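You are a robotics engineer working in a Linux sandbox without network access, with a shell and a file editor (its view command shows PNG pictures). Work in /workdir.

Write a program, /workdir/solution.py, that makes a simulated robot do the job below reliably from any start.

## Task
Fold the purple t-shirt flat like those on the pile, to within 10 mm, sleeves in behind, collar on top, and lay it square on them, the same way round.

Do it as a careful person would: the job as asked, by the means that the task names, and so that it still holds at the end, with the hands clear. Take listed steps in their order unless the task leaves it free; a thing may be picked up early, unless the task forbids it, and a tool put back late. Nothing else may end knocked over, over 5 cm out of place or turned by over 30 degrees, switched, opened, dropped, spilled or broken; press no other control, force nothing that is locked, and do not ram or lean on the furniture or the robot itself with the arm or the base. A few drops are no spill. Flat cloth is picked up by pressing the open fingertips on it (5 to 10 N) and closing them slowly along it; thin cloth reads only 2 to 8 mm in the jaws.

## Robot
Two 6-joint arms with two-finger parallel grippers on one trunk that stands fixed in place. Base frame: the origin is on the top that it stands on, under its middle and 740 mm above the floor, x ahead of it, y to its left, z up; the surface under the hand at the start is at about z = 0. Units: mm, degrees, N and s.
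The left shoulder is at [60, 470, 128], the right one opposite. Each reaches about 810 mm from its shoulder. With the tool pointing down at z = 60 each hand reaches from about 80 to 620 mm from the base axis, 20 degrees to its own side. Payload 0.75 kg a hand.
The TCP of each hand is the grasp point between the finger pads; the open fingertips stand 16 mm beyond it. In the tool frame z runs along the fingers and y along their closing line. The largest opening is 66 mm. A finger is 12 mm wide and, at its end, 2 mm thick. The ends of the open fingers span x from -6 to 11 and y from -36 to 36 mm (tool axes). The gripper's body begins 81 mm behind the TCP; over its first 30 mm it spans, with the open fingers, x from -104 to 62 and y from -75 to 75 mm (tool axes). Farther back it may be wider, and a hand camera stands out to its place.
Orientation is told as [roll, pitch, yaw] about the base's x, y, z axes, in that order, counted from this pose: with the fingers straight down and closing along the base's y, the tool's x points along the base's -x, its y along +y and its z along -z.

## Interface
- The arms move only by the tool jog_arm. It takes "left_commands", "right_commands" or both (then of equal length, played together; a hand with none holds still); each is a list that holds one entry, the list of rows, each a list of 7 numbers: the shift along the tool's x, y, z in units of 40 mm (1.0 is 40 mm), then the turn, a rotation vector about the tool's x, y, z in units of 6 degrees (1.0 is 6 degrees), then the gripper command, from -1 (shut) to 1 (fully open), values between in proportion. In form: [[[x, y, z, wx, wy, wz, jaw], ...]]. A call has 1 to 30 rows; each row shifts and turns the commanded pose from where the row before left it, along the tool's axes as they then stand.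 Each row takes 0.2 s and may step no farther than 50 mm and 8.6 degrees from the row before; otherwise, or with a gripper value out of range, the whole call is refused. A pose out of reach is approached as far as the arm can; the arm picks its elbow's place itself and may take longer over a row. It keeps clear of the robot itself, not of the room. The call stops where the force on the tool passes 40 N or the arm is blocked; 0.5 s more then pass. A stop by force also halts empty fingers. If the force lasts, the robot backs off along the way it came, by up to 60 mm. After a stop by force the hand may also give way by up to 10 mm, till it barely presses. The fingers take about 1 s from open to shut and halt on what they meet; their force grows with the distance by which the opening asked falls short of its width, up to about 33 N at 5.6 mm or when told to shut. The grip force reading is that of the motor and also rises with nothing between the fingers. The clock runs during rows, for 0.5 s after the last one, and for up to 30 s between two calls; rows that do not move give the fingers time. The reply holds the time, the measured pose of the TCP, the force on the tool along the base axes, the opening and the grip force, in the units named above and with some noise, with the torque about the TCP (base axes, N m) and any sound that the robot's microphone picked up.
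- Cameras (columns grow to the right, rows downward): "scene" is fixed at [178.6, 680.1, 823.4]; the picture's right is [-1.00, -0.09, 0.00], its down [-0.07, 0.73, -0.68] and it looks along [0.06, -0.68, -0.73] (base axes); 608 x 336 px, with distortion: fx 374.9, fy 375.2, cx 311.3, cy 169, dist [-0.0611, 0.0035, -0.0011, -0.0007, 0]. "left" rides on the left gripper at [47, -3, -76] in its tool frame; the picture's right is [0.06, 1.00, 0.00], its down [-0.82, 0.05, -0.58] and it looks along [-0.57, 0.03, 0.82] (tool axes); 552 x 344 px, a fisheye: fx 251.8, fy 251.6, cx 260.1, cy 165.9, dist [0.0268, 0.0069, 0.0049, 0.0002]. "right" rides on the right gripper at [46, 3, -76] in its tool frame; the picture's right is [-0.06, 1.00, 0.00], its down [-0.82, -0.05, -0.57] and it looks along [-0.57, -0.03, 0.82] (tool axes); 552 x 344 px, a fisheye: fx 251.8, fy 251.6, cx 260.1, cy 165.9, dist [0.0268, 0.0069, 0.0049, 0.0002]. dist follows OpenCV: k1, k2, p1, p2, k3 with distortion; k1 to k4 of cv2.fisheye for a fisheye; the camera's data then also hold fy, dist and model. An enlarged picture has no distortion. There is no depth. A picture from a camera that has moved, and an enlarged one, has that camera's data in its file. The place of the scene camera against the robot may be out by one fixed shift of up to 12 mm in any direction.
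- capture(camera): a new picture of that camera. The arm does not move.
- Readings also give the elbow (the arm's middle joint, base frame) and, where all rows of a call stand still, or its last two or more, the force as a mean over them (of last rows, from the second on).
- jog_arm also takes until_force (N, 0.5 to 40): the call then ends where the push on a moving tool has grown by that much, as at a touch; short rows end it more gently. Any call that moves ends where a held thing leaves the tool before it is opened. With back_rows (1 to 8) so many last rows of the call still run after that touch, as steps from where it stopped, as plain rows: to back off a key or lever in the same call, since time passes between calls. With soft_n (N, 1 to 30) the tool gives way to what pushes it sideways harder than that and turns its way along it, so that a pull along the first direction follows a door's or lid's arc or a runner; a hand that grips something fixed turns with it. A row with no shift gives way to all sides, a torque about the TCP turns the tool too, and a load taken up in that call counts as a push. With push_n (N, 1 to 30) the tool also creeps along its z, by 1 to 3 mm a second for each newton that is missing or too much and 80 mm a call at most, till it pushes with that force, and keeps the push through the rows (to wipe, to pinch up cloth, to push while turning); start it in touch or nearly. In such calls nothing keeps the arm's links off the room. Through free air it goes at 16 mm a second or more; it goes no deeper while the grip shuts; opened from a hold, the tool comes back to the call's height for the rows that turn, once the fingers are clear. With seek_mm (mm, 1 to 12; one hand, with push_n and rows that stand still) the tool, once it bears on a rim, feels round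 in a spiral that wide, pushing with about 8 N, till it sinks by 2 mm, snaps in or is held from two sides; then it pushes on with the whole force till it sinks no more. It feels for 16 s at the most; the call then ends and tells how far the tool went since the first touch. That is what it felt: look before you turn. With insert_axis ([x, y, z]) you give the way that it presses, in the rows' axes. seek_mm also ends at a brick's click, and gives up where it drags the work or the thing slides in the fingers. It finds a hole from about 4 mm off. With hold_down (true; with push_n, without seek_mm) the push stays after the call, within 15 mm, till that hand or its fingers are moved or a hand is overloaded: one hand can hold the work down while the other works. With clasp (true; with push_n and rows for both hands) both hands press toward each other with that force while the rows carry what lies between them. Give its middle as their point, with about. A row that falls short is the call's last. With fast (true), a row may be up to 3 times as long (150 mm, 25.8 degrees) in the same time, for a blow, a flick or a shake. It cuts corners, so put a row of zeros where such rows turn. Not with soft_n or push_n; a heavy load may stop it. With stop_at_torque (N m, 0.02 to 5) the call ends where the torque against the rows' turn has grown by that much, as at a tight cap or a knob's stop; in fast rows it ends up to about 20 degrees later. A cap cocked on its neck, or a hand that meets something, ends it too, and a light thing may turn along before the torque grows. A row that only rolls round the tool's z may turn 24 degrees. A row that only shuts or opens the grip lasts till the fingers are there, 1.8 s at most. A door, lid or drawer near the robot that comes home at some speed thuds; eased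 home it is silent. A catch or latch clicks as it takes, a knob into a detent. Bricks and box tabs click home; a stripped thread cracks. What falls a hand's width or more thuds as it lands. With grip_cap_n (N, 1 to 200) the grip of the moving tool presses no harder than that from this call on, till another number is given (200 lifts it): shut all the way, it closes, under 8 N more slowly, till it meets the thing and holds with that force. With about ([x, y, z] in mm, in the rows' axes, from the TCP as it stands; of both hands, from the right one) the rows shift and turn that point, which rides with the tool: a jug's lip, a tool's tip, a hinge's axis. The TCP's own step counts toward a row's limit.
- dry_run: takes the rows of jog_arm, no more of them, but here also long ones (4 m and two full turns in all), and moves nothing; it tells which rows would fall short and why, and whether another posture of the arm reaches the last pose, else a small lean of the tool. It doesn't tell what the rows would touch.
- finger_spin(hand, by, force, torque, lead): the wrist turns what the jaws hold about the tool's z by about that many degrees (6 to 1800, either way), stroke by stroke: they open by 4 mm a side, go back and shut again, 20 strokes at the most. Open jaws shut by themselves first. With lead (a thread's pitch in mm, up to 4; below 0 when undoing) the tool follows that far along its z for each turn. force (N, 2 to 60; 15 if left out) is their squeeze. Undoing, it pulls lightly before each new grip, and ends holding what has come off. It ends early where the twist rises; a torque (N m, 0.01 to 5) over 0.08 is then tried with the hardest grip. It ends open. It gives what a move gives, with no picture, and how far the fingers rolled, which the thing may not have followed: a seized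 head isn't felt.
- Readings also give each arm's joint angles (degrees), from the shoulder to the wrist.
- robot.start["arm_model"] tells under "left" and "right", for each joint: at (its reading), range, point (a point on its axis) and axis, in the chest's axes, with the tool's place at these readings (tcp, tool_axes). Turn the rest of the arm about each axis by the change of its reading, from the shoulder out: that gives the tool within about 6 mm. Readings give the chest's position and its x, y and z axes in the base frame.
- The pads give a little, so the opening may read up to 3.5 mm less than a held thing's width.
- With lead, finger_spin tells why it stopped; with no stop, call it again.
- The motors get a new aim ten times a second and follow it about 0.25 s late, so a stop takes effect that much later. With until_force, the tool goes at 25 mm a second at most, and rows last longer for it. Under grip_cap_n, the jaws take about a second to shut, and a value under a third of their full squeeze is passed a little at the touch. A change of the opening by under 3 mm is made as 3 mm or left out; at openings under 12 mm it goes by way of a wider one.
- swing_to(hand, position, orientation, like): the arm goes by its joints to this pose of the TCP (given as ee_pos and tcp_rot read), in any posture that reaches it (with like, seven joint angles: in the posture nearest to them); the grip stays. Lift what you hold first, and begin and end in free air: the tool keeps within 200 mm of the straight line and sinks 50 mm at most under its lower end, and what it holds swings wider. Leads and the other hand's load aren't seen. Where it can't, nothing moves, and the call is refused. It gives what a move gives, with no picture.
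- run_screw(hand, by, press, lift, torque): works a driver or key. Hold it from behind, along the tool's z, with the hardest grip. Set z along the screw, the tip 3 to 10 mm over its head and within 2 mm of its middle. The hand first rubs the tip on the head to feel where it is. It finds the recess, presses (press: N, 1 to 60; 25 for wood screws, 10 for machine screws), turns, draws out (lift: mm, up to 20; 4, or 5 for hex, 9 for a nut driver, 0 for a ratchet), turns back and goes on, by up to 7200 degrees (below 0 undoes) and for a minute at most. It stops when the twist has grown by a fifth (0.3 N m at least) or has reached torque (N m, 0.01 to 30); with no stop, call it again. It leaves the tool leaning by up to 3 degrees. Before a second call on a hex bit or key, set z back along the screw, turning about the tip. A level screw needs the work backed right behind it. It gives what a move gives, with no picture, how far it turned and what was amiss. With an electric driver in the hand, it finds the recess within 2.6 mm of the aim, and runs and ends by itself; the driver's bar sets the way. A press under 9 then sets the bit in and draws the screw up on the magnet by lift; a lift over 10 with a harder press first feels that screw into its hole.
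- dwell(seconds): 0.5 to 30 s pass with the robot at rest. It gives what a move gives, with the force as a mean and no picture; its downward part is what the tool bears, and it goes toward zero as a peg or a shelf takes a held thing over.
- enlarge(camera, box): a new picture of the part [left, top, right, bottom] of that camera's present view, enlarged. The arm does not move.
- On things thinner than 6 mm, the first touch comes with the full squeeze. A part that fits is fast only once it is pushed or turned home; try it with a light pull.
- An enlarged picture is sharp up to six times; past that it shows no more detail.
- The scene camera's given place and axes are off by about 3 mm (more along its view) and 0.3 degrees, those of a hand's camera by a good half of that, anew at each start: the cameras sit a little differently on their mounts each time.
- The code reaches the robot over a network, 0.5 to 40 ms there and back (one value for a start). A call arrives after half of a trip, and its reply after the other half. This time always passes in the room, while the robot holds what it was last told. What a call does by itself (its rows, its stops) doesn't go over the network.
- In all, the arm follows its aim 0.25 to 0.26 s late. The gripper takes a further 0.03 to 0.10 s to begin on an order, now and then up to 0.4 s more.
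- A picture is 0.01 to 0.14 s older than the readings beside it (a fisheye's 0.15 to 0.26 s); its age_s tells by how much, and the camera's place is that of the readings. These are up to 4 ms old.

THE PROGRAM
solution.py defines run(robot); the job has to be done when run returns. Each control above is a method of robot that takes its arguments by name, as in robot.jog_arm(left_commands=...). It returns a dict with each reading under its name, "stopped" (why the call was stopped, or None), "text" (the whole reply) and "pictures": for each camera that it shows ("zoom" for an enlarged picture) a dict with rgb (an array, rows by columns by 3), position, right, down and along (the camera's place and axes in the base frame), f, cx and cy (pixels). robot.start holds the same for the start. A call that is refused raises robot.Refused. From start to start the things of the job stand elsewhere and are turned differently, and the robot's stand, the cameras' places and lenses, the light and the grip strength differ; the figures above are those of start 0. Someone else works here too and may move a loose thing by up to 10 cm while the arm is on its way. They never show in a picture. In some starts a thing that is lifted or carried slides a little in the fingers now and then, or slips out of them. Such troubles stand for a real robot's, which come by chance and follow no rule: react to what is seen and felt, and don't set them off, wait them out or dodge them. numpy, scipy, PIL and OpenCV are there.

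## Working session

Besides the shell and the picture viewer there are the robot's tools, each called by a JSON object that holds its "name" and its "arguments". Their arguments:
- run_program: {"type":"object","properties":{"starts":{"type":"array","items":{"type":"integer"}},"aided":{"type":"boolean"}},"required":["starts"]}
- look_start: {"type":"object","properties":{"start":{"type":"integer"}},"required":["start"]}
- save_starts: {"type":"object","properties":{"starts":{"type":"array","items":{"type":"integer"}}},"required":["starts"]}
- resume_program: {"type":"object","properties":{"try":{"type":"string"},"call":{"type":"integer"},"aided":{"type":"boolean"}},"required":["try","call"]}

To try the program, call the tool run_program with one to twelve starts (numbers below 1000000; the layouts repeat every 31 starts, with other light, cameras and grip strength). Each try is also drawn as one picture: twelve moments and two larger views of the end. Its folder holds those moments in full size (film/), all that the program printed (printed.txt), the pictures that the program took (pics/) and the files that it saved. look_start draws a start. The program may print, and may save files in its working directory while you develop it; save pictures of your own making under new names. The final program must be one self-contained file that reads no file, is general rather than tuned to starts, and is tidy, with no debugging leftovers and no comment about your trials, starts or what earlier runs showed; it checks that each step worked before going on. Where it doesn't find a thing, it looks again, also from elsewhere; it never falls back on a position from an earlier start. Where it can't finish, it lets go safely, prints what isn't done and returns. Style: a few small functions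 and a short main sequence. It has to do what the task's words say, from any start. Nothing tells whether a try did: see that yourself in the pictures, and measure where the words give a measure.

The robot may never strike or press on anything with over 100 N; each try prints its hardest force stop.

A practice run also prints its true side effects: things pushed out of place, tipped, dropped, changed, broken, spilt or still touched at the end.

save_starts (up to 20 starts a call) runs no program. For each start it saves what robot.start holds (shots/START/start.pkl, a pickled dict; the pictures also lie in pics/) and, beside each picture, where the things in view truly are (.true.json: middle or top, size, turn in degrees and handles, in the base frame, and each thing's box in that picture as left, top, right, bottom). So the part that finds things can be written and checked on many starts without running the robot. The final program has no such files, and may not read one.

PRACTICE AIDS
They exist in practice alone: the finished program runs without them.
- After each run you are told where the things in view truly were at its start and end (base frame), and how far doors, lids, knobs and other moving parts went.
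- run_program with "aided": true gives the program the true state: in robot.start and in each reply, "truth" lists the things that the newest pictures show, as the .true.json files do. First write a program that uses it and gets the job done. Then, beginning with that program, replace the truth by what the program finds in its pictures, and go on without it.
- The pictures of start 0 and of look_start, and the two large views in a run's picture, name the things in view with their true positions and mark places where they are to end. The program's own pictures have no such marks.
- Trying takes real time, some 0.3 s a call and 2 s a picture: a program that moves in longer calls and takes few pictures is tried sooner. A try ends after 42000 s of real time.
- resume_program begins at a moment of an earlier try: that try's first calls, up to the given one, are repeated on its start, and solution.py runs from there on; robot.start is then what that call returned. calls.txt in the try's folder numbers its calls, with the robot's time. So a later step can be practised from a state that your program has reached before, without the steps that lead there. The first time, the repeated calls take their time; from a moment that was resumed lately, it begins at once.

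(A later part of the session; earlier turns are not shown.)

View /tmp/sheet0.png

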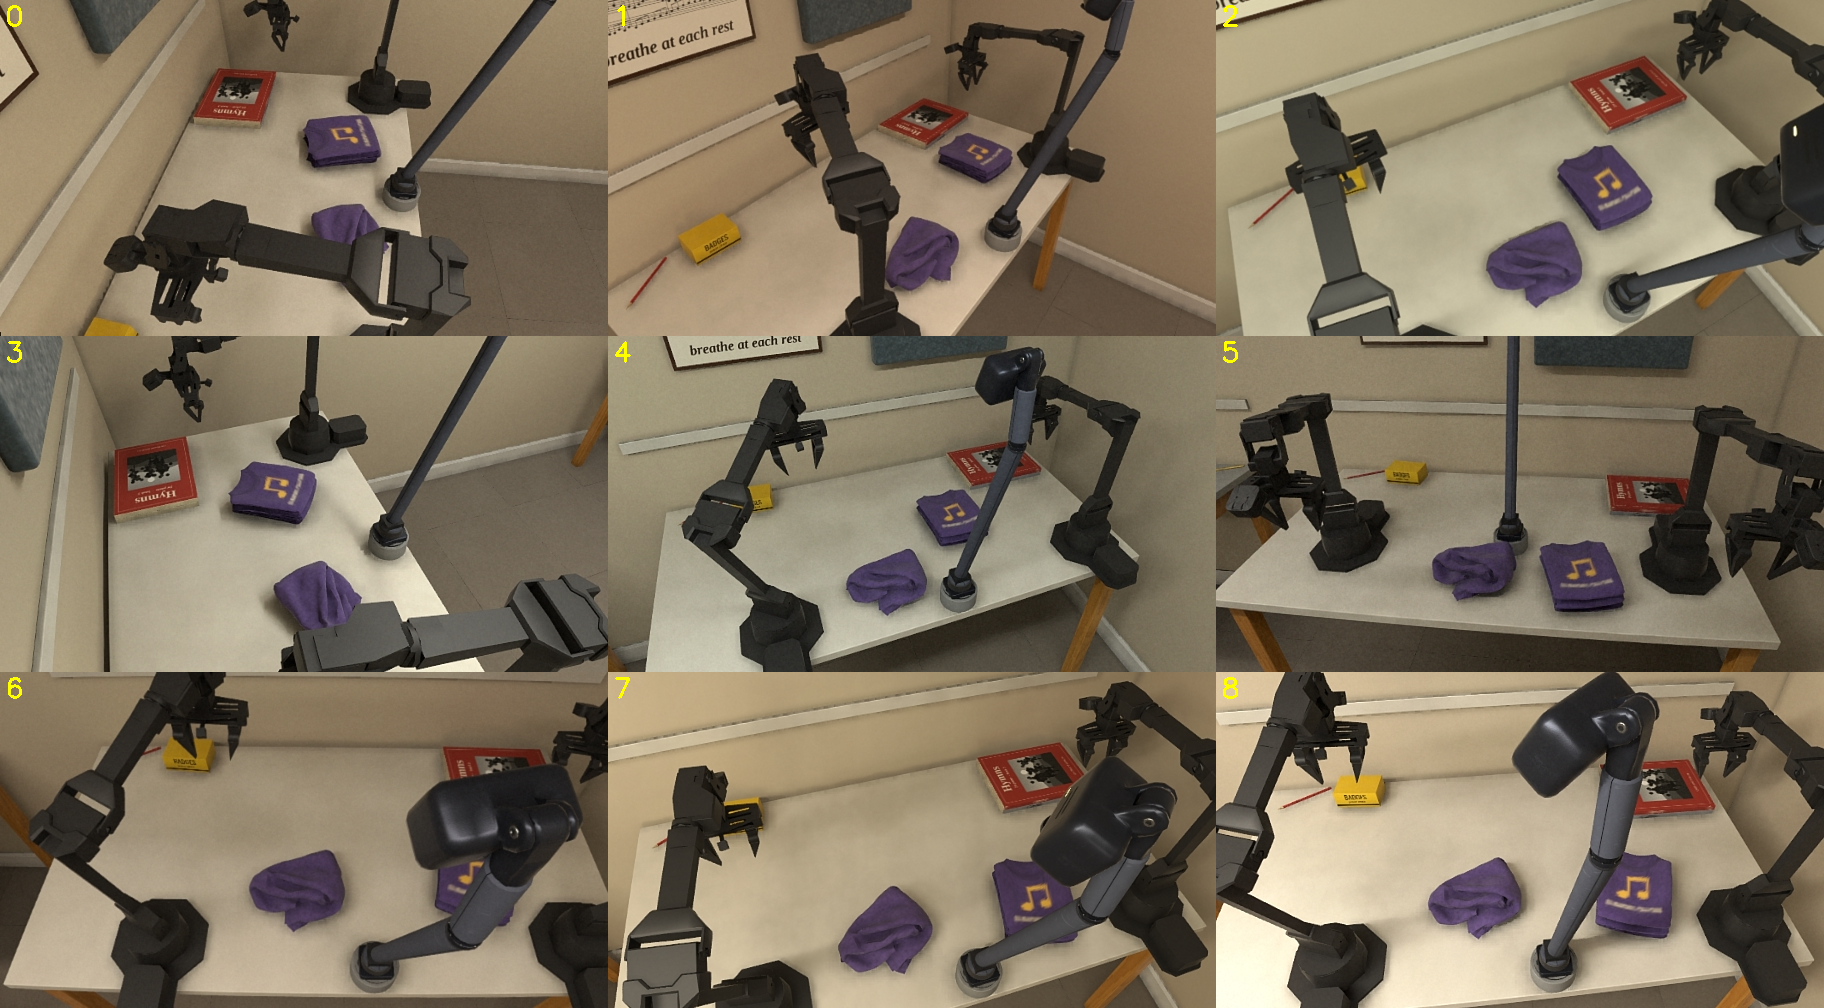

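View /tmp/sheet1.png

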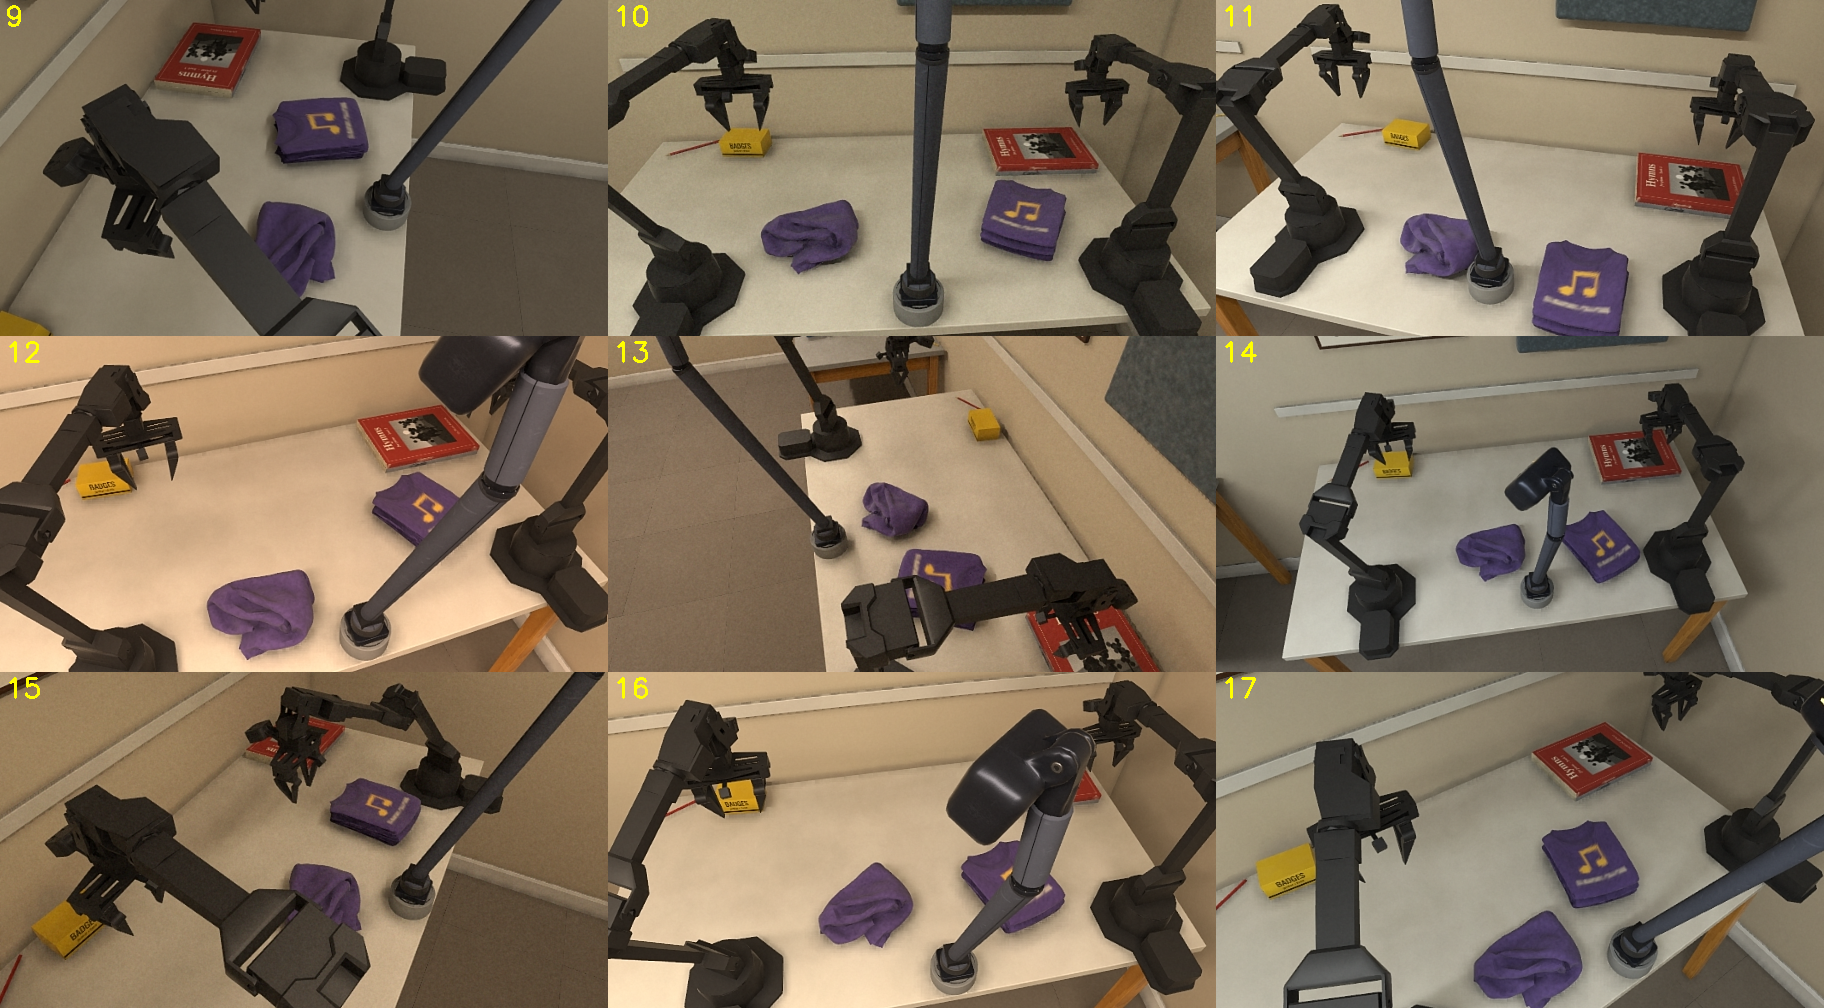

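View /tmp/sheet2.png

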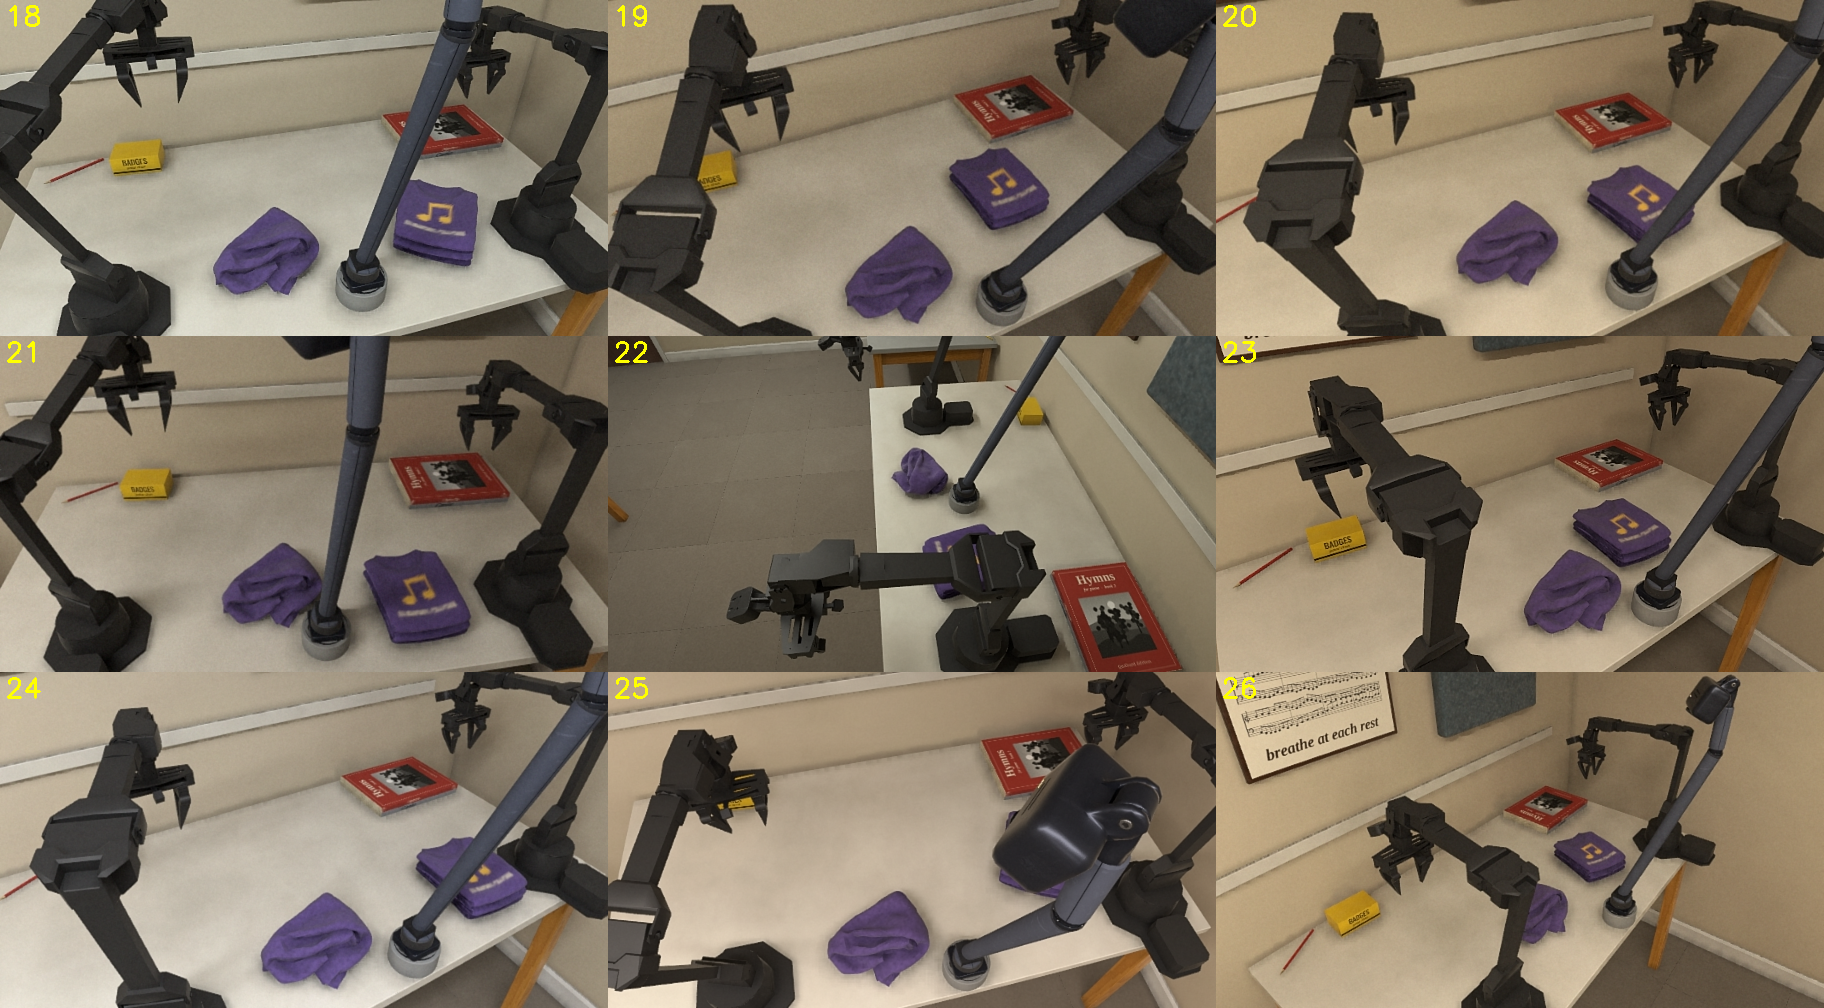

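View /tmp/sheet3.png

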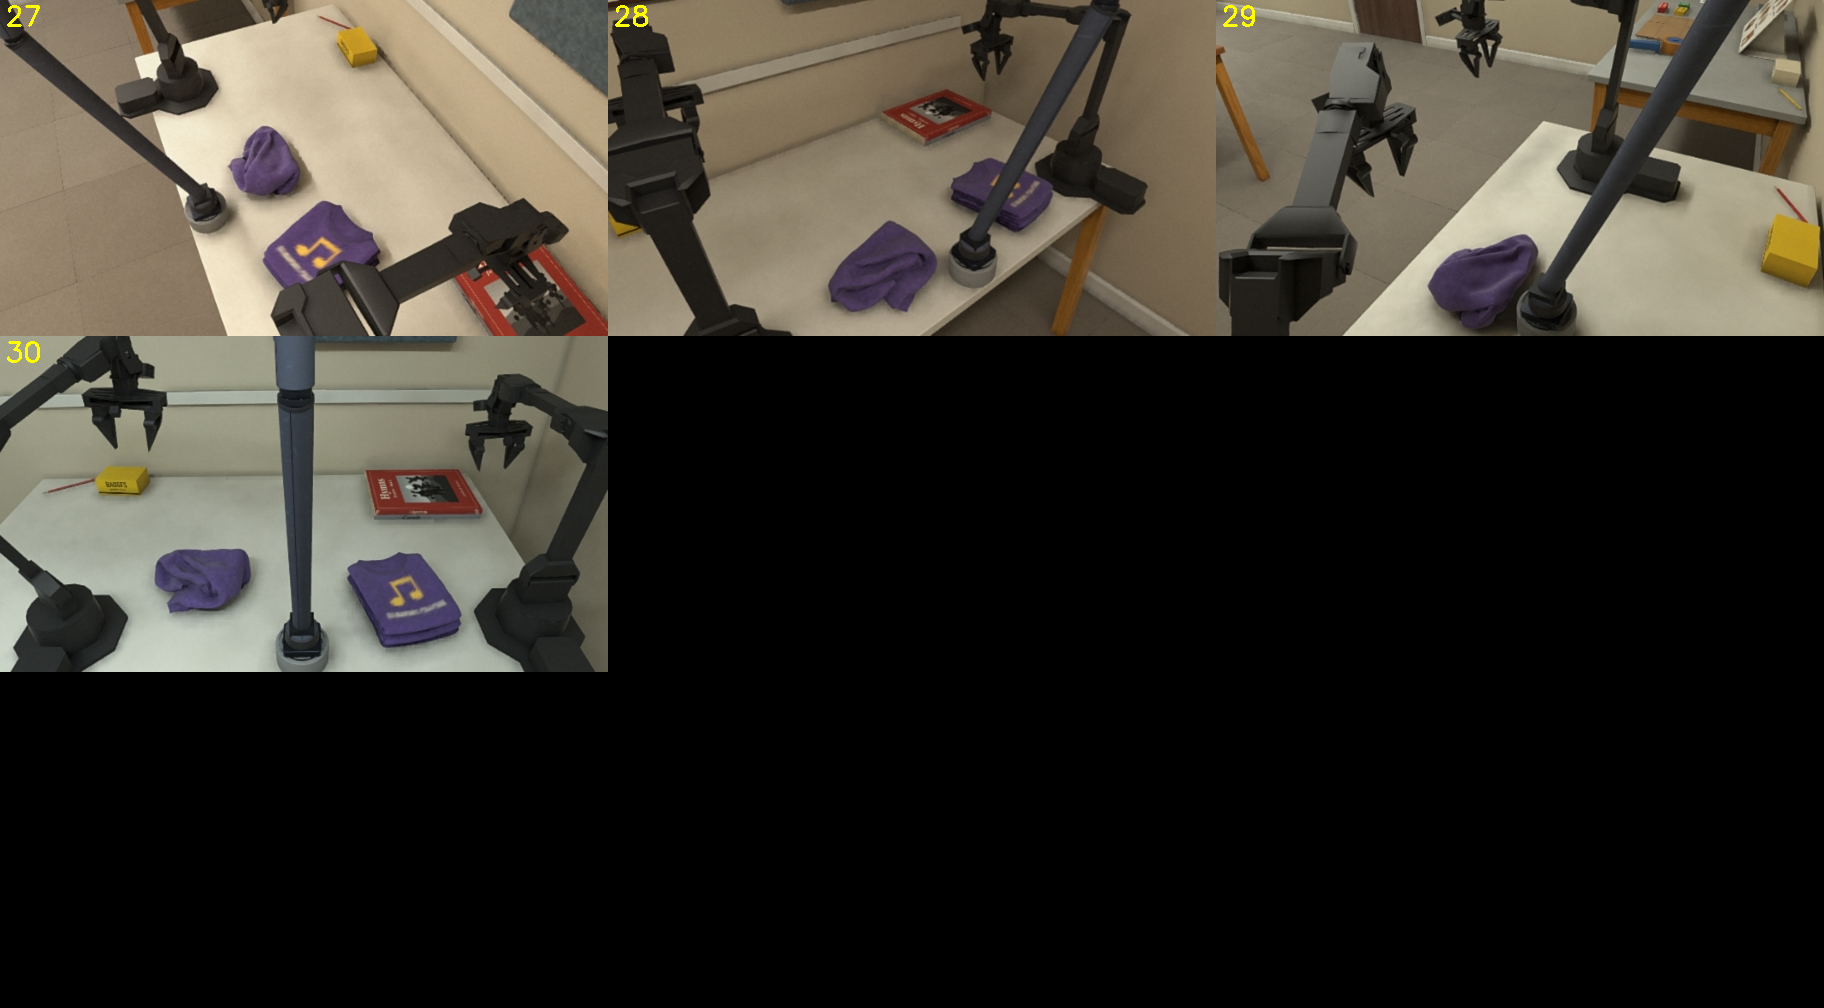

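```bash
cd /workdir; cat > solution.py <<'E'
import time, os, sys, numpy as np
from scipy.spatial.transform import Rotation as Ro
R0=np.diag([-1.,1,-1])
def pose(r,h): return np.array(r[h+'_ee_pos']), Ro.from_euler('xyz',r[h+'_tcp_rot'],degrees=True).as_matrix()@R0
def rows(p,R,q,S,jaw,step=45):
    rv=Ro.from_matrix(R.T@S).as_rotvec()
    n=int(max(1,np.ceil(np.linalg.norm(q-p)/step),np.ceil(np.degrees(np.linalg.norm(rv))/8)))
    out=[]
    for i in range(n):
        Ri=R@Ro.from_rotvec(rv*i/n).as_matrix()
        out.append([*(Ri.T@(q-p)/n/40),*(np.degrees(rv)/n/6),jaw])
    return [[float(x) for x in r] for r in out]
def run(robot):
    print(os.getcwd(), sys.version, os.path.exists('/workdir/start0'), [a for a in dir(robot) if not a.startswith('_')])
    r=robot.start
    print(r.get('truth'))
    def T(name,f,**k):
        t=time.time(); r=f(**k); print('##',name,'real',round(time.time()-t,1),'keys',list(r.get('pictures',{})), flush=True); print(r['text']); return r
    T('zoom',robot.enlarge,camera='scene',box=[240,200,400,320])
    p,R=pose(r,'left')
    S=Ro.from_euler('xyz',[0,25,-70],degrees=True).as_matrix()@R0
    q=np.array([169,150,250.])
    r=T('move',robot.jog_arm,left_commands=[rows(p,R,q,S,1)])
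    r=T('still',robot.jog_arm,left_commands=[[[0,0,0,0,0,0,1]]])
    r=T('still',robot.jog_arm,left_commands=[[[0,0,0,0,0,0,1]]])
    T('cap',robot.capture,camera='left')
    p,R=q,S
    S=Ro.from_euler('xyz',[0,0,-70],degrees=True).as_matrix()@R0
    q=np.array([169,123,100.])
    r=T('move',robot.jog_arm,left_commands=[rows(p,R,q,S,1)])
    p,R=q,S
    q=np.array([169,123,35.])
    r=T('move',robot.jog_arm,left_commands=[rows(p,R,q,S,1,20)])
    r=T('shut',robot.jog_arm,left_commands=[[[0,0,0,0,0,0,-1]]])
    p=q; q=np.array([169,123,350.])
    r=T('lift',robot.jog_arm,left_commands=[rows(p,R,q,S,-1)])
    T('cap',robot.capture,camera='scene')
    r=T('dwell',robot.dwell,seconds=2)
    print(r.get('truth'))
    print(robot.dry_run(left_commands=[[[0,0,-10,0,0,0,-1]]]))
E
```

```text
(no output)
```

{"name": "run_program", "arguments": {"starts": [2], "aided": true}}

```text
start 2: the program ran to its end; ended at 13 s after 12 calls; force stops 0; side effects: choir tee is still touched; picture: runs/004_start2/film.png
truly, at the start (base frame, mm): purple choir t-shirt middle [169.0, 123.0, 30.0], its own corners (two of the hem, then the upper outer ends) [[140.0, 146.0, 2.0], [169.0, 197.0, 2.0], [138.0, 169.0, 23.0], [201.0, 112.0, 1.0]], the middle of its top edge [222.0, 172.0, 3.0], 21% lying open; music book middle [557.0, -403.0, 24.0], turned -1.0 degrees; music book middle [558.0, -403.0, 8.0], turned -1.0 degrees; folded purple t-shirt middle [284.0, -121.0, 52.0], turned -89.0 degrees; folded purple t-shirt middle [285.0, -119.0, 31.0], turned -88.0 degrees; folded purple t-shirt middle [289.0, -127.0, 10.0], turned -91.0 degrees
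truly, at the end (base frame, mm): purple choir t-shirt middle [175.0, 117.0, 251.0], its own corners (two of the hem, then the upper outer ends) [[153.0, 78.0, 80.0], [164.0, 127.0, 120.0], [137.0, 140.0, 273.0], [197.0, 105.0, 163.0]], the middle of its top edge [196.0, 145.0, 257.0], 13% lying open; music book middle [557.0, -403.0, 24.0], turned -1.0 degrees; music book middle [558.0, -403.0, 8.0], turned -1.0 degrees; folded purple t-shirt middle [284.0, -121.0, 52.0], turned -89.0 degrees; folded purple t-shirt middle [285.0, -119.0, 31.0], turned -88.0 degrees; folded purple t-shirt middle [289.0, -127.0, 10.0], turned -91.0 degrees
[175.0, 117.0, 251.0], 'corners': [[159.0, 218.0, 241.0], [91.0, 124.0, 128.0], [159.0, 34.0, 159.0], [252.0, 70.0, 256.0]], 'top_z': 361.0, 'own_corners': [[153.0, 78.0, 80.0], [164.0, 127.0, 120.0], [137.0, 140.0, 273.0], [197.0, 105.0, 163.0]], 'lies_open': 0.13, 'neck': [196.0, 145.0, 257.0]}, {'name': 'music book', 'centre': [557.0, -403.0, 24.0], 'size': [228.0, 302.0, 16.0], 'yaw': -1.0, 'tilt': 0, 'foot_top_z': [16.0, 32.0]}, {'name': 'music book', 'centre': [558.0, -403.0, 8.0], 'size': [228.0, 302.0, 16.0], 'yaw': -1.0, 'tilt': 0, 'foot_top_z': [0.0, 16.0]}, {'name': 'folded purple t-shirt', 'centre': [284.0, -121.0, 52.0], 'size': [189.0, 229.0, 21.0], 'yaw': -89.0, 'tilt': 0, 'foot_top_z': [42.0, 62.0]}, {'name': 'folded purple t-shirt', 'centre': [285.0, -119.0, 31.0], 'size': [189.0, 229.0, 21.0], 'yaw': -88.0, 'tilt': 0, 'foot_top_z': [18.0, 43.0]}, {'name': 'folded purple t-shirt', 'centre': [289.0, -127.0, 10.0], 'size': [189.0, 229.0, 21.0], 'yaw': -91.0, 'tilt': 0, 'foot_top_z': [-2.0, 22.0]}]
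{'stopped': None, 'text': 'left hand would fall short: row 1 (row 1: joint 5 at its end (1 is at the shoulder); short by 366.0 mm and 0.0 degrees; no clear posture reaches the last pose from here)', 'left hand would fall short': 'row 1 (row 1: joint 5 at its end (1 is at the shoulder); short by 366.0 mm and 0.0 degrees; no clear posture reaches the last pose from here)', 'truth': [{'name': 'purple choir t-shirt', 'centre': [175.0, 117.0, 251.0], 'corners': [[159.0, 218.0, 241.0], [91.0, 124.0, 128.0], [159.0, 34.0, 159.0], [252.0, 70.0, 256.0]], 'top_z': 361.0, 'own_corners': [[153.0, 78.0, 80.0], [164.0, 127.0, 120.0], [137.0, 140.0, 273.0], [197.0, 105.0, 163.0]], 'lies_open': 0.13, 'neck': [196.0, 145.0, 257.0]}, {'name': 'music book', 'centre': [557.0, -403.0, 24.0], 'size': [228.0, 302.0, 16.0], 'yaw': -1.0, 'tilt': 0, 'foot_top_z': [16.0, 32.0]}, {'name': 'music book', 'centre': [558.0, -403.0, 8.0], 'size': [228.0, 302.0, 16.0], 'yaw': -1.0, 'tilt': 0, 'foot_top_z': [0.0, 16.0]}, {'name': 'folded purple t-shirt', 'centre': [284.0, -121.0, 52.0], 'size': [189.0, 229.0, 21.0], 'yaw': -89.0, 'tilt': 0, 'foot_top_z': [42.0, 62.0]}, {'name': 'folded purple t-shirt', 'centre': [285.0, -119.0, 31.0], 'size': [189.0, 229.0, 21.0], 'yaw': -88.0, 'tilt': 0, 'foot_top_z': [18.0, 43.0]}, {'name': 'folded purple t-shirt', 'centre': [289.0, -127.0, 10.0], 'size': [189.0, 229.0, 21.0], 'yaw': -91.0, 'tilt': 0, 'foot_top_z': [-2.0, 22.0]}], 'pictures': {}}
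```

```bash
cd /workdir; ls -R runs/004_start2; cut -c1-200 runs/004_start2/printed.txt | grep -v -e '^right' -e chest -e elbow -e torque | head -120; cat runs/004_start2/calls.txt | cut -c1-200
```

```text
runs/004_start2:
calls.txt
film
film.png
pics
printed.txt
solution.py

runs/004_start2/film:
00_0s.png
01_0s.png
02_5s.png
03_5s.png
04_5s.png
05_11s.png
06_11s.png
07_11s.png
08_11s.png
09_11s.png
10_13s.png
11_13s.png

runs/004_start2/pics:
000_left.json
000_left.png
000_right.json
000_right.png
000_scene.json
000_scene.png
001_zoom.json
001_zoom.png
005_left.json
005_left.png
012_scene.json
012_scene.png
/workdir/runs/004_start2 3.13.15 (main, Aug  5 2026, 12:25:43) [GCC 15.3.0] True ['Refused', 'start']
[{'name': 'purple choir t-shirt', 'centre': [169.0, 123.0, 30.0], 'corners': [[81.0, 188.0, 2.0], [85.0, 70.0, 35.0], [225.0, 41.0, 50.0], [240.0, 230.0, 18.0]], 'top_z': 78.0, 'own_corners': [[140.0,
## zoom real 0.5 keys ['zoom']
2.74 times; it has an f, cx and cy of its own
## move real 1.9 keys []
time: 2.5
left_ee_pos: [170.5, 152.5, 248.5]
left_tcp_rot: [1.3, 25.7, -68.7]
left_wrist_force: [-1.2, 3.8, -2.3]
left_finger_gap: 66.0
left_finger_force: 0.0
left_joint angles: [71.0, 12.6, 0.0, 73.5, -0.3, 119.7, 1.8]
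left joints allow a turn about the tool's z of: [170.0, -170.0]
## still real 0.6 keys []
time: 3.3
left_ee_pos: [170.6, 152.0, 248.6]
left_tcp_rot: [1.3, 25.7, -68.8]
left_wrist_force: [-1.4, 5.4, -2.4]
left_mean force: [-1.36, 5.04, -2.74]
left_finger_gap: 66.0
left_finger_force: 0.0
left_joint angles: [71.0, 12.7, 0.0, 73.3, -0.3, 119.8, 1.8]
left joints allow a turn about the tool's z of: [170.0, -170.0]
## still real 0.5 keys []
time: 4.0
left_ee_pos: [170.4, 152.0, 248.7]
left_tcp_rot: [1.3, 25.7, -68.8]
left_wrist_force: [-0.8, 5.1, -2.6]
left_mean force: [-1.26, 4.84, -2.6]
left_finger_gap: 66.0
left_finger_force: 0.1
left_joint angles: [71.0, 12.7, 0.0, 73.3, -0.3, 119.8, 1.8]
left joints allow a turn about the tool's z of: [170.0, -170.0]
## cap real 0.7 keys ['left']
taken
## move real 3.2 keys []
time: 5.3
left_ee_pos: [170.5, 123.8, 94.5]
left_tcp_rot: [0.8, 1.3, -69.7]
left_wrist_force: [1.3, -4.0, -1.3]
left_finger_gap: 66.0
left_finger_force: 0.1
left_joint angles: [72.7, 6.9, 0.0, 107.6, -0.8, 66.9, 3.2]
left joints allow a turn about the tool's z of: [170.0, -170.0]
## move real 29.2 keys []
time: 6.6
left_ee_pos: [171.3, 122.1, 37.8]
left_tcp_rot: [0.7, 0.0, -69.8]
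left_wrist_force: [-0.1, -0.3, 3.2]
left_finger_gap: 66.0
left_finger_force: 0.0
left_joint angles: [72.7, 11.8, 0.0, 113.2, -0.9, 55.1, 3.3]
left joints allow a turn about the tool's z of: [170.0, -170.0]
## shut real 70.6 keys []
time: 8.7
left_ee_pos: [171.3, 123.1, 35.7]
left_tcp_rot: [0.8, 0.0, -70.0]
left_wrist_force: [0.6, -0.7, 1.9]
left_mean force: [0.16, -0.37, 2.25]
left_finger_gap: 8.4
left_finger_force: 31.8
left_joint angles: [72.7, 11.9, 0.0, 113.5, -1.0, 54.7, 3.2]
left joints allow a turn about the tool's z of: [170.0, -170.0]
## lift real 57.7 keys []
time: 10.7
left_ee_pos: [170.2, 122.6, 344.3]
left_tcp_rot: [0.9, 0.8, -69.4]
left_wrist_force: [-1.3, 4.1, -4.2]
left_finger_gap: 8.1
left_finger_force: 32.2
left_joint angles: [72.9, 6.8, 0.0, 58.5, -1.0, 115.5, 3.0]
left joints allow a turn about the tool's z of: [170.0, -170.0]
## cap real 0.8 keys ['scene']
taken
## dwell real 72.7 keys []
time: 13.2
left_ee_pos: [170.3, 122.1, 345.7]
left_tcp_rot: [0.9, 0.7, -69.4]
left_wrist_force: [0.2, 4.2, -4.9]
left_mean force: [-1.26, 4.9, -5.01]
left_finger_gap: 8.1
left_finger_force: 31.8
left_joint angles: [72.9, 7.0, 0.0, 58.0, -1.0, 115.8, 3.0]
[{'name': 'purple choir t-shirt', 'centre': [175.0, 117.0, 251.0], 'corners': [[159.0, 218.0, 241.0], [91.0, 124.0, 128.0], [159.0, 34.0, 159.0], [252.0, 70.0, 256.0]], 'top_z': 361.0, 'own_corners': 
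{'stopped': None, 'text': 'left hand would fall short: row 1 (row 1: joint 5 at its end (1 is at the shoulder); short by 366.0 mm and 0.0 degrees; no clear posture reaches the last pose from here)', '
1 0.0 s enlarge
2 2.5 s jog_arm
3 3.3 s jog_arm
4 4.0 s jog_arm
5 4.0 s capture
6 5.3 s jog_arm
7 6.6 s jog_arm
8 8.7 s jog_arm
9 10.7 s jog_arm
10 10.7 s capture
11 13.2 s dwell
12 13.2 s dry_run
```

View /workdir/runs/004_start2/film.png

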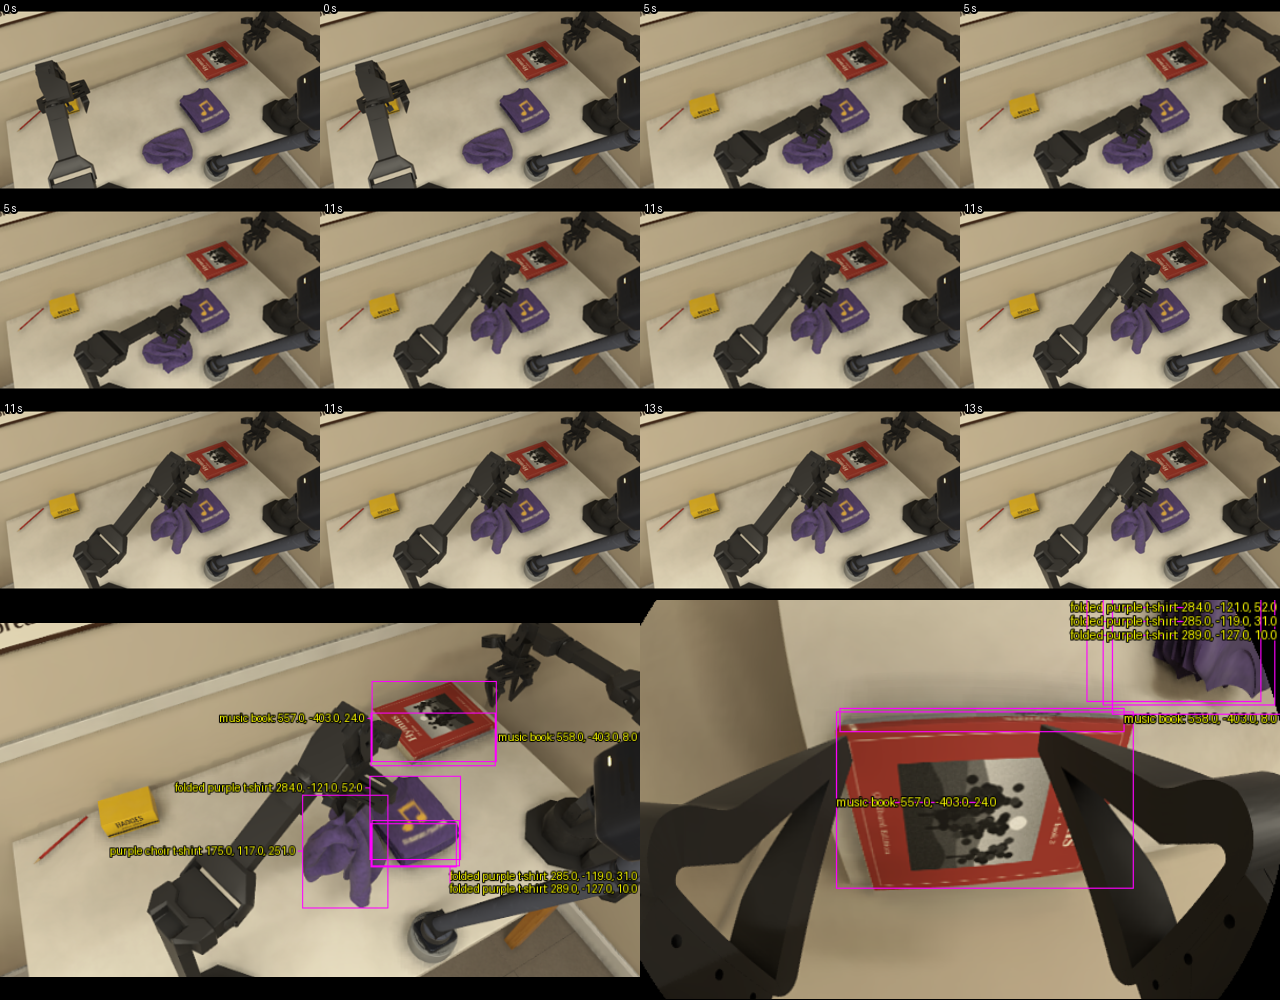

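View /tmp/a.png

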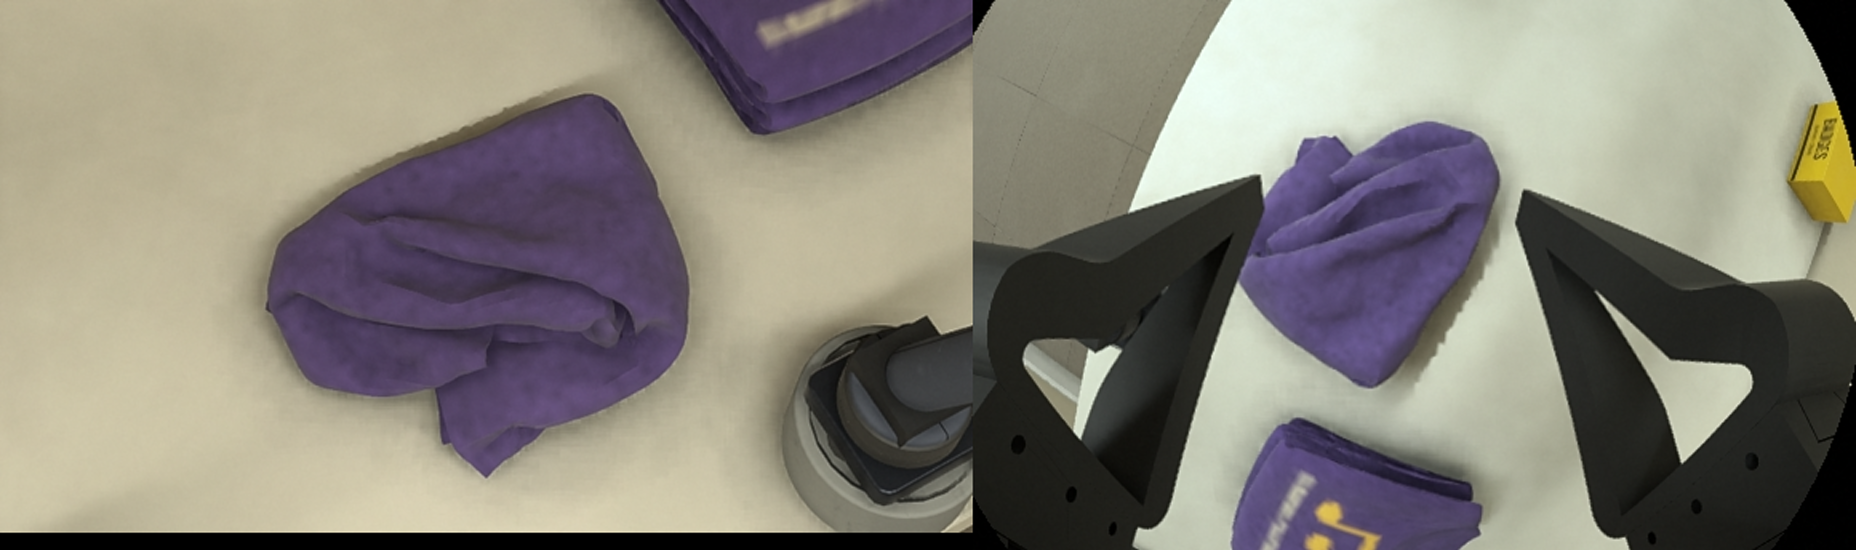

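```bash
mkdir -p /workdir/dev; cd /workdir; cat > dev/lib.py <<'E'
import time, os, sys, json, numpy as np, cv2
from scipy.spatial.transform import Rotation as Ro
R0=np.diag([-1.,1,-1])
SH={'left':np.array([60,470,128.]),'right':np.array([60,-470,128.])}
A=np.array
def ori(yaw,tilt=0,roll=0):
    return Ro.from_euler('ZY',[yaw,-tilt],degrees=True).as_matrix()@R0@Ro.from_euler('z',roll,degrees=True).as_matrix()
def az(h,p): return float(np.degrees(np.arctan2(p[1]-SH[h][1],p[0]-SH[h][0])))
def pose(r,h): return A(r[h+'_ee_pos'],float), Ro.from_euler('xyz',r[h+'_tcp_rot'],degrees=True).as_matrix()@R0
def ik(h,p,R):
    w=A(p,float)-200*R[:,2]-SH[h]
    a=np.arctan2(w[1],w[0]); rr=np.hypot(w[0],w[1]); d=np.linalg.norm(w)
    L1,L2=305.94,300.
    if d>L1+L2-.5: return None
    el=np.arctan2(w[2],rr)
    up=el+np.arccos((L1*L1+d*d-L2*L2)/(2*L1*d))
    fo=el-np.arccos((L2*L2+d*d-L1*L1)/(2*L2*d))
    j2=90-np.degrees(up)-11.31; j3=-np.degrees(fo)+90-j2
    F=ori(np.degrees(a),90+np.degrees(fo))
    M=F.T@R
    j5=np.degrees(np.arccos(np.clip(M[2,2],-1,1))); j4=np.degrees(np.arctan2(M[1,2],M[0,2]))
    if abs(j4)>110: j5=-j5; j4=j4-180*np.sign(j4)
    N=(Ro.from_euler('ZY',[j4,j5],degrees=True).as_matrix()).T@M
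    j6=np.degrees(np.arctan2(N[1,0],N[0,0]))
    return A([np.degrees(a),j2,j3,j4,j5,j6])
def ok(h,p,R,m=3):
    j=ik(h,p,R)
    return j is not None and -104+m<j[1]<70-m and 2+m+12<j[2]<178-m and -105+m<j[4]<126-m and abs(j[5])<170
class Bot:
    def __init__(s,robot,cmd=None):
        s.robot=robot; s.r=robot.start; s.t0=time.time(); s.n=0
        s.cmd={h:[*pose(s.r,h),1.0 if s.r[h+'_finger_gap']>30 else -1.0] for h in SH}
        s.truth=s.r.get('truth')
    def call(s,name,tag='',**k):
        t=time.time(); r=getattr(s.robot,name)(**k); s.n+=1
        if r.get('truth'): s.truth=r['truth']
        if 'left_ee_pos' in r:
            dt=r['time']-s.r['time']; s.r=r
            msg=f"#{s.n} {name} {tag} t={r['time']:.1f} dt={dt:.1f} real={time.time()-t:.0f} stop={r['stopped']}"
            for h in SH:
                if h+'_commands' in k or k.get('hand')==h:
                    msg+=f"\n    {h[0]} p={r[h+'_ee_pos']} e={np.round(pose(r,h)[0]-s.cmd[h][0],1).tolist()} rot={r[h+'_tcp_rot']} F={r[h+'_wrist_force']} gap={r[h+'_finger_gap']} j={np.round(r[h+'_joint angles']).astype(int).tolist()}"
            extra=[l for l in r['text'].split('\n') if not l.startswith(('left_','right_','time','chest','left joints','right joints'))]
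            if extra: msg+='\n    '+' | '.join(extra)
            sh=s.shirt()
            if sh: msg+=f"\n    own={A(sh['own_corners']).astype(int).tolist()} neck={sh['neck']} open={sh['lies_open']} top={sh['top_z']}"
            print(msg,flush=True)
        return r
    def shirt(s):
        for t in s.truth or []:
            if 'choir' in t['name']: return t
    def cap(s,c):
        p=s.call('capture',camera=c)['pictures'][c]; print(f'#{s.n} capture {c}',flush=True); return p
    def zoom(s,c,box):
        p=s.call('enlarge',camera=c,box=[int(b) for b in box])['pictures']['zoom']; print(f'#{s.n} zoom {c}',flush=True); return p
    def go(s,*legs,tag='',step=48,turn=8.4,**opt):
        """each leg: dict(left=(p,R,jaw), right=..., n=rows); None keeps"""
        hands=[h for h in SH if any(h in l for l in legs)]
        rows={h:[] for h in hands}; ends=[]
        cur={h:list(s.cmd[h]) for h in hands}
        for l in legs:
            tgt={h:[c if v is None else (A(v,float) if i<2 else v) for i,(c,v) in enumerate(zip(cur[h],l.get(h,(None,)*3)))] for h in hands}
            rv={h:Ro.from_matrix(cur[h][1].T@tgt[h][1]).as_rotvec() for h in hands}
            n=l.get('n',1)
            for h in hands: n=max(n,int(np.ceil(np.linalg.norm(tgt[h][0]-cur[h][0])/l.get('step',step))),int(np.ceil(np.degrees(np.linalg.norm(rv[h]))/turn)))
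            for h in hands:
                if h in l and not ok(h,tgt[h][0],tgt[h][1],0): print('  !! reach',h,tgt[h][0].round(),ik(h,*tgt[h][:2]))
            for i in range(n):
                e={}
                for h in hands:
                    Ri=cur[h][1]@Ro.from_rotvec(rv[h]*i/n).as_matrix()
                    d=(tgt[h][0]-cur[h][0])/n
                    jaw=cur[h][2]+(tgt[h][2]-cur[h][2])*(i+1)/n if l.get('ramp') else tgt[h][2]
                    rows[h].append([float(x) for x in [*(Ri.T@d/40),*(np.degrees(rv[h])/n/6),jaw]])
                    e[h]=[cur[h][0]+d*(i+1),cur[h][1]@Ro.from_rotvec(rv[h]*(i+1)/n).as_matrix(),jaw]
                ends.append(e)
            cur=tgt
        for i in range(0,len(ends),30):
            s.cmd.update(ends[min(i+29,len(ends)-1)])
            r=s.call('jog_arm',tag,**{h+'_commands':[rows[h][i:i+30]] for h in hands},**opt)
            if r['stopped'] or 'push_n' in opt:
                for h in hands: s.cmd[h][:2]=pose(r,h)
            if r['stopped']: break
        return r
def project(cam,P):
    P=np.atleast_2d(P).astype(float)-cam['position']
    c=P@A([cam['right'],cam['down'],cam['along']]).T
    m=cam.get('model'); f=cam['f']; fy=cam.get('fy',f)
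    if m=='fisheye':
        r=np.hypot(c[:,0],c[:,1])+1e-9; th=np.arctan2(r,c[:,2]); k=cam['dist']
        s=th*(1+k[0]*th**2+k[1]*th**4+k[2]*th**6+k[3]*th**8)/r; x,y=c[:,0]*s,c[:,1]*s
    else:
        x,y=c[:,0]/c[:,2],c[:,1]/c[:,2]
        if m:
            k=cam['dist']; r2=x*x+y*y; g=1+k[0]*r2+k[1]*r2*r2+k[4]*r2**3
            x,y=x*g+2*k[2]*x*y+k[3]*(r2+2*x*x),y*g+k[2]*(r2+2*y*y)+2*k[3]*x*y
    return np.c_[f*x+cam['cx'],fy*y+cam['cy']]
def rays(cam,uv):
    uv=np.atleast_2d(uv).astype(float); f=cam['f']; fy=cam.get('fy',f); m=cam.get('model')
    K=A([[f,0,cam['cx']],[0,fy,cam['cy']],[0,0,1]])
    if m=='fisheye': n=cv2.fisheye.undistortPoints(uv[:,None],K,A(cam['dist']))[:,0]
    else: n=cv2.undistortPoints(uv[:,None],K,A(cam['dist']) if m else None)[:,0]
    d=np.c_[n,np.ones(len(n))]@A([cam['right'],cam['down'],cam['along']])
    return d/np.linalg.norm(d,axis=1)[:,None]
def on_plane(cam,uv,z=0):
    d=rays(cam,uv); o=A(cam['position']); return o+d*((z-o[2])/d[:,2])[:,None]
def load(path):
    c=json.load(open(path[:-4]+'.json')); c={k:A(v) if isinstance(v,list) else v for k,v in c.items()}
    c['rgb']=cv2.imread(path)[:,:,::-1].copy(); return c
def zoom_on(b,cam,P,half):
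    u=project(cam,P)[0]; d=np.linalg.norm(A(P)-cam['position']); h=half*cam['f']/d; w=h*1.3
    return b.zoom('scene',[max(0,u[0]-w),max(0,u[1]-h),min(608,u[0]+w),min(336,u[1]+h)])
E
cat > dev/e1.py <<'E'
from lib import *
def run(robot):
    b=Bot(robot); s=int(os.getcwd().split('start')[-1].split('_')[0]); print(os.getcwd(),time.ctime())
    sc=robot.start['pictures']['scene']
    sh=b.shirt(); c=A(sh['centre']); cs=A(sh['corners'])
    k={2:0,4:1,10:2,14:3}[s]
    cs=cs[np.argsort(cs[:,2])]
    g=c+(cs[k]-c)*0.75; g[2]=max(18,cs[k][2]-8)
    d=cs[k]-c; yaw=np.degrees(np.arctan2(d[1],d[0])); a=az('left',g); yaw=a+((yaw-a+90)%180-90)
    b.go(dict(left=([g[0],g[1],130],ori(yaw),0.6)),dict(right=([200,-300,300],ori(40,60),1)),tag='above')
    b.go(dict(left=(g,None,None)),dict(left=(None,None,-1),n=4),tag='grab')
    q=A([300,150,640.])
    b.go(dict(left=([g[0],g[1],150],None,None)),dict(left=(q,ori(az('left',q),100),None)),tag='lift')
    for i in range(2):
        b.cap('scene'); b.cap('right'); b.call('dwell',seconds=0.5)
    b.zoom('right',[150,0,450,190])
    print(time.ctime())
E
cat > solution.py <<'E'
import sys
sys.path.insert(0,'/workdir/dev')
from e1 import run
E
cd dev; python -c "
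from lib import *
import pickle
d=pickle.load(open('../shots/1/start.pkl','rb'))
for h in SH: print(ik(h,*pose(d,h)), d[h+'_joint angles'])
q=A([300,150,640.]);print(ik('left',q,ori(az('left',q),100)))
print(ik('right',[200,-300,300],ori(40,60)))
"
```

```text
[-2.98273208e+01 -1.06586111e+01  7.99378500e+01  7.85165845e-02
  1.11799935e+02 -2.97941364e+01] [29.8, -10.6, 0.0, 79.9, 0.0, 111.8, 29.7]
[ 1.42480337e-01 -3.76006306e+00  9.94080431e+01 -9.56452210e-02
  8.54524396e+01  2.50019377e-01] [0.1, -3.7, 0.0, 99.3, -0.1, 85.5, 0.2]
[-5.31301024e+01 -1.90602167e+01  7.35803608e+01 -4.59267744e-14
  2.54798559e+01  3.75542371e-14]
[ 82.8903986  -60.61989667 136.62766904 -42.70729267  60.34489578
  49.45902   ]
```

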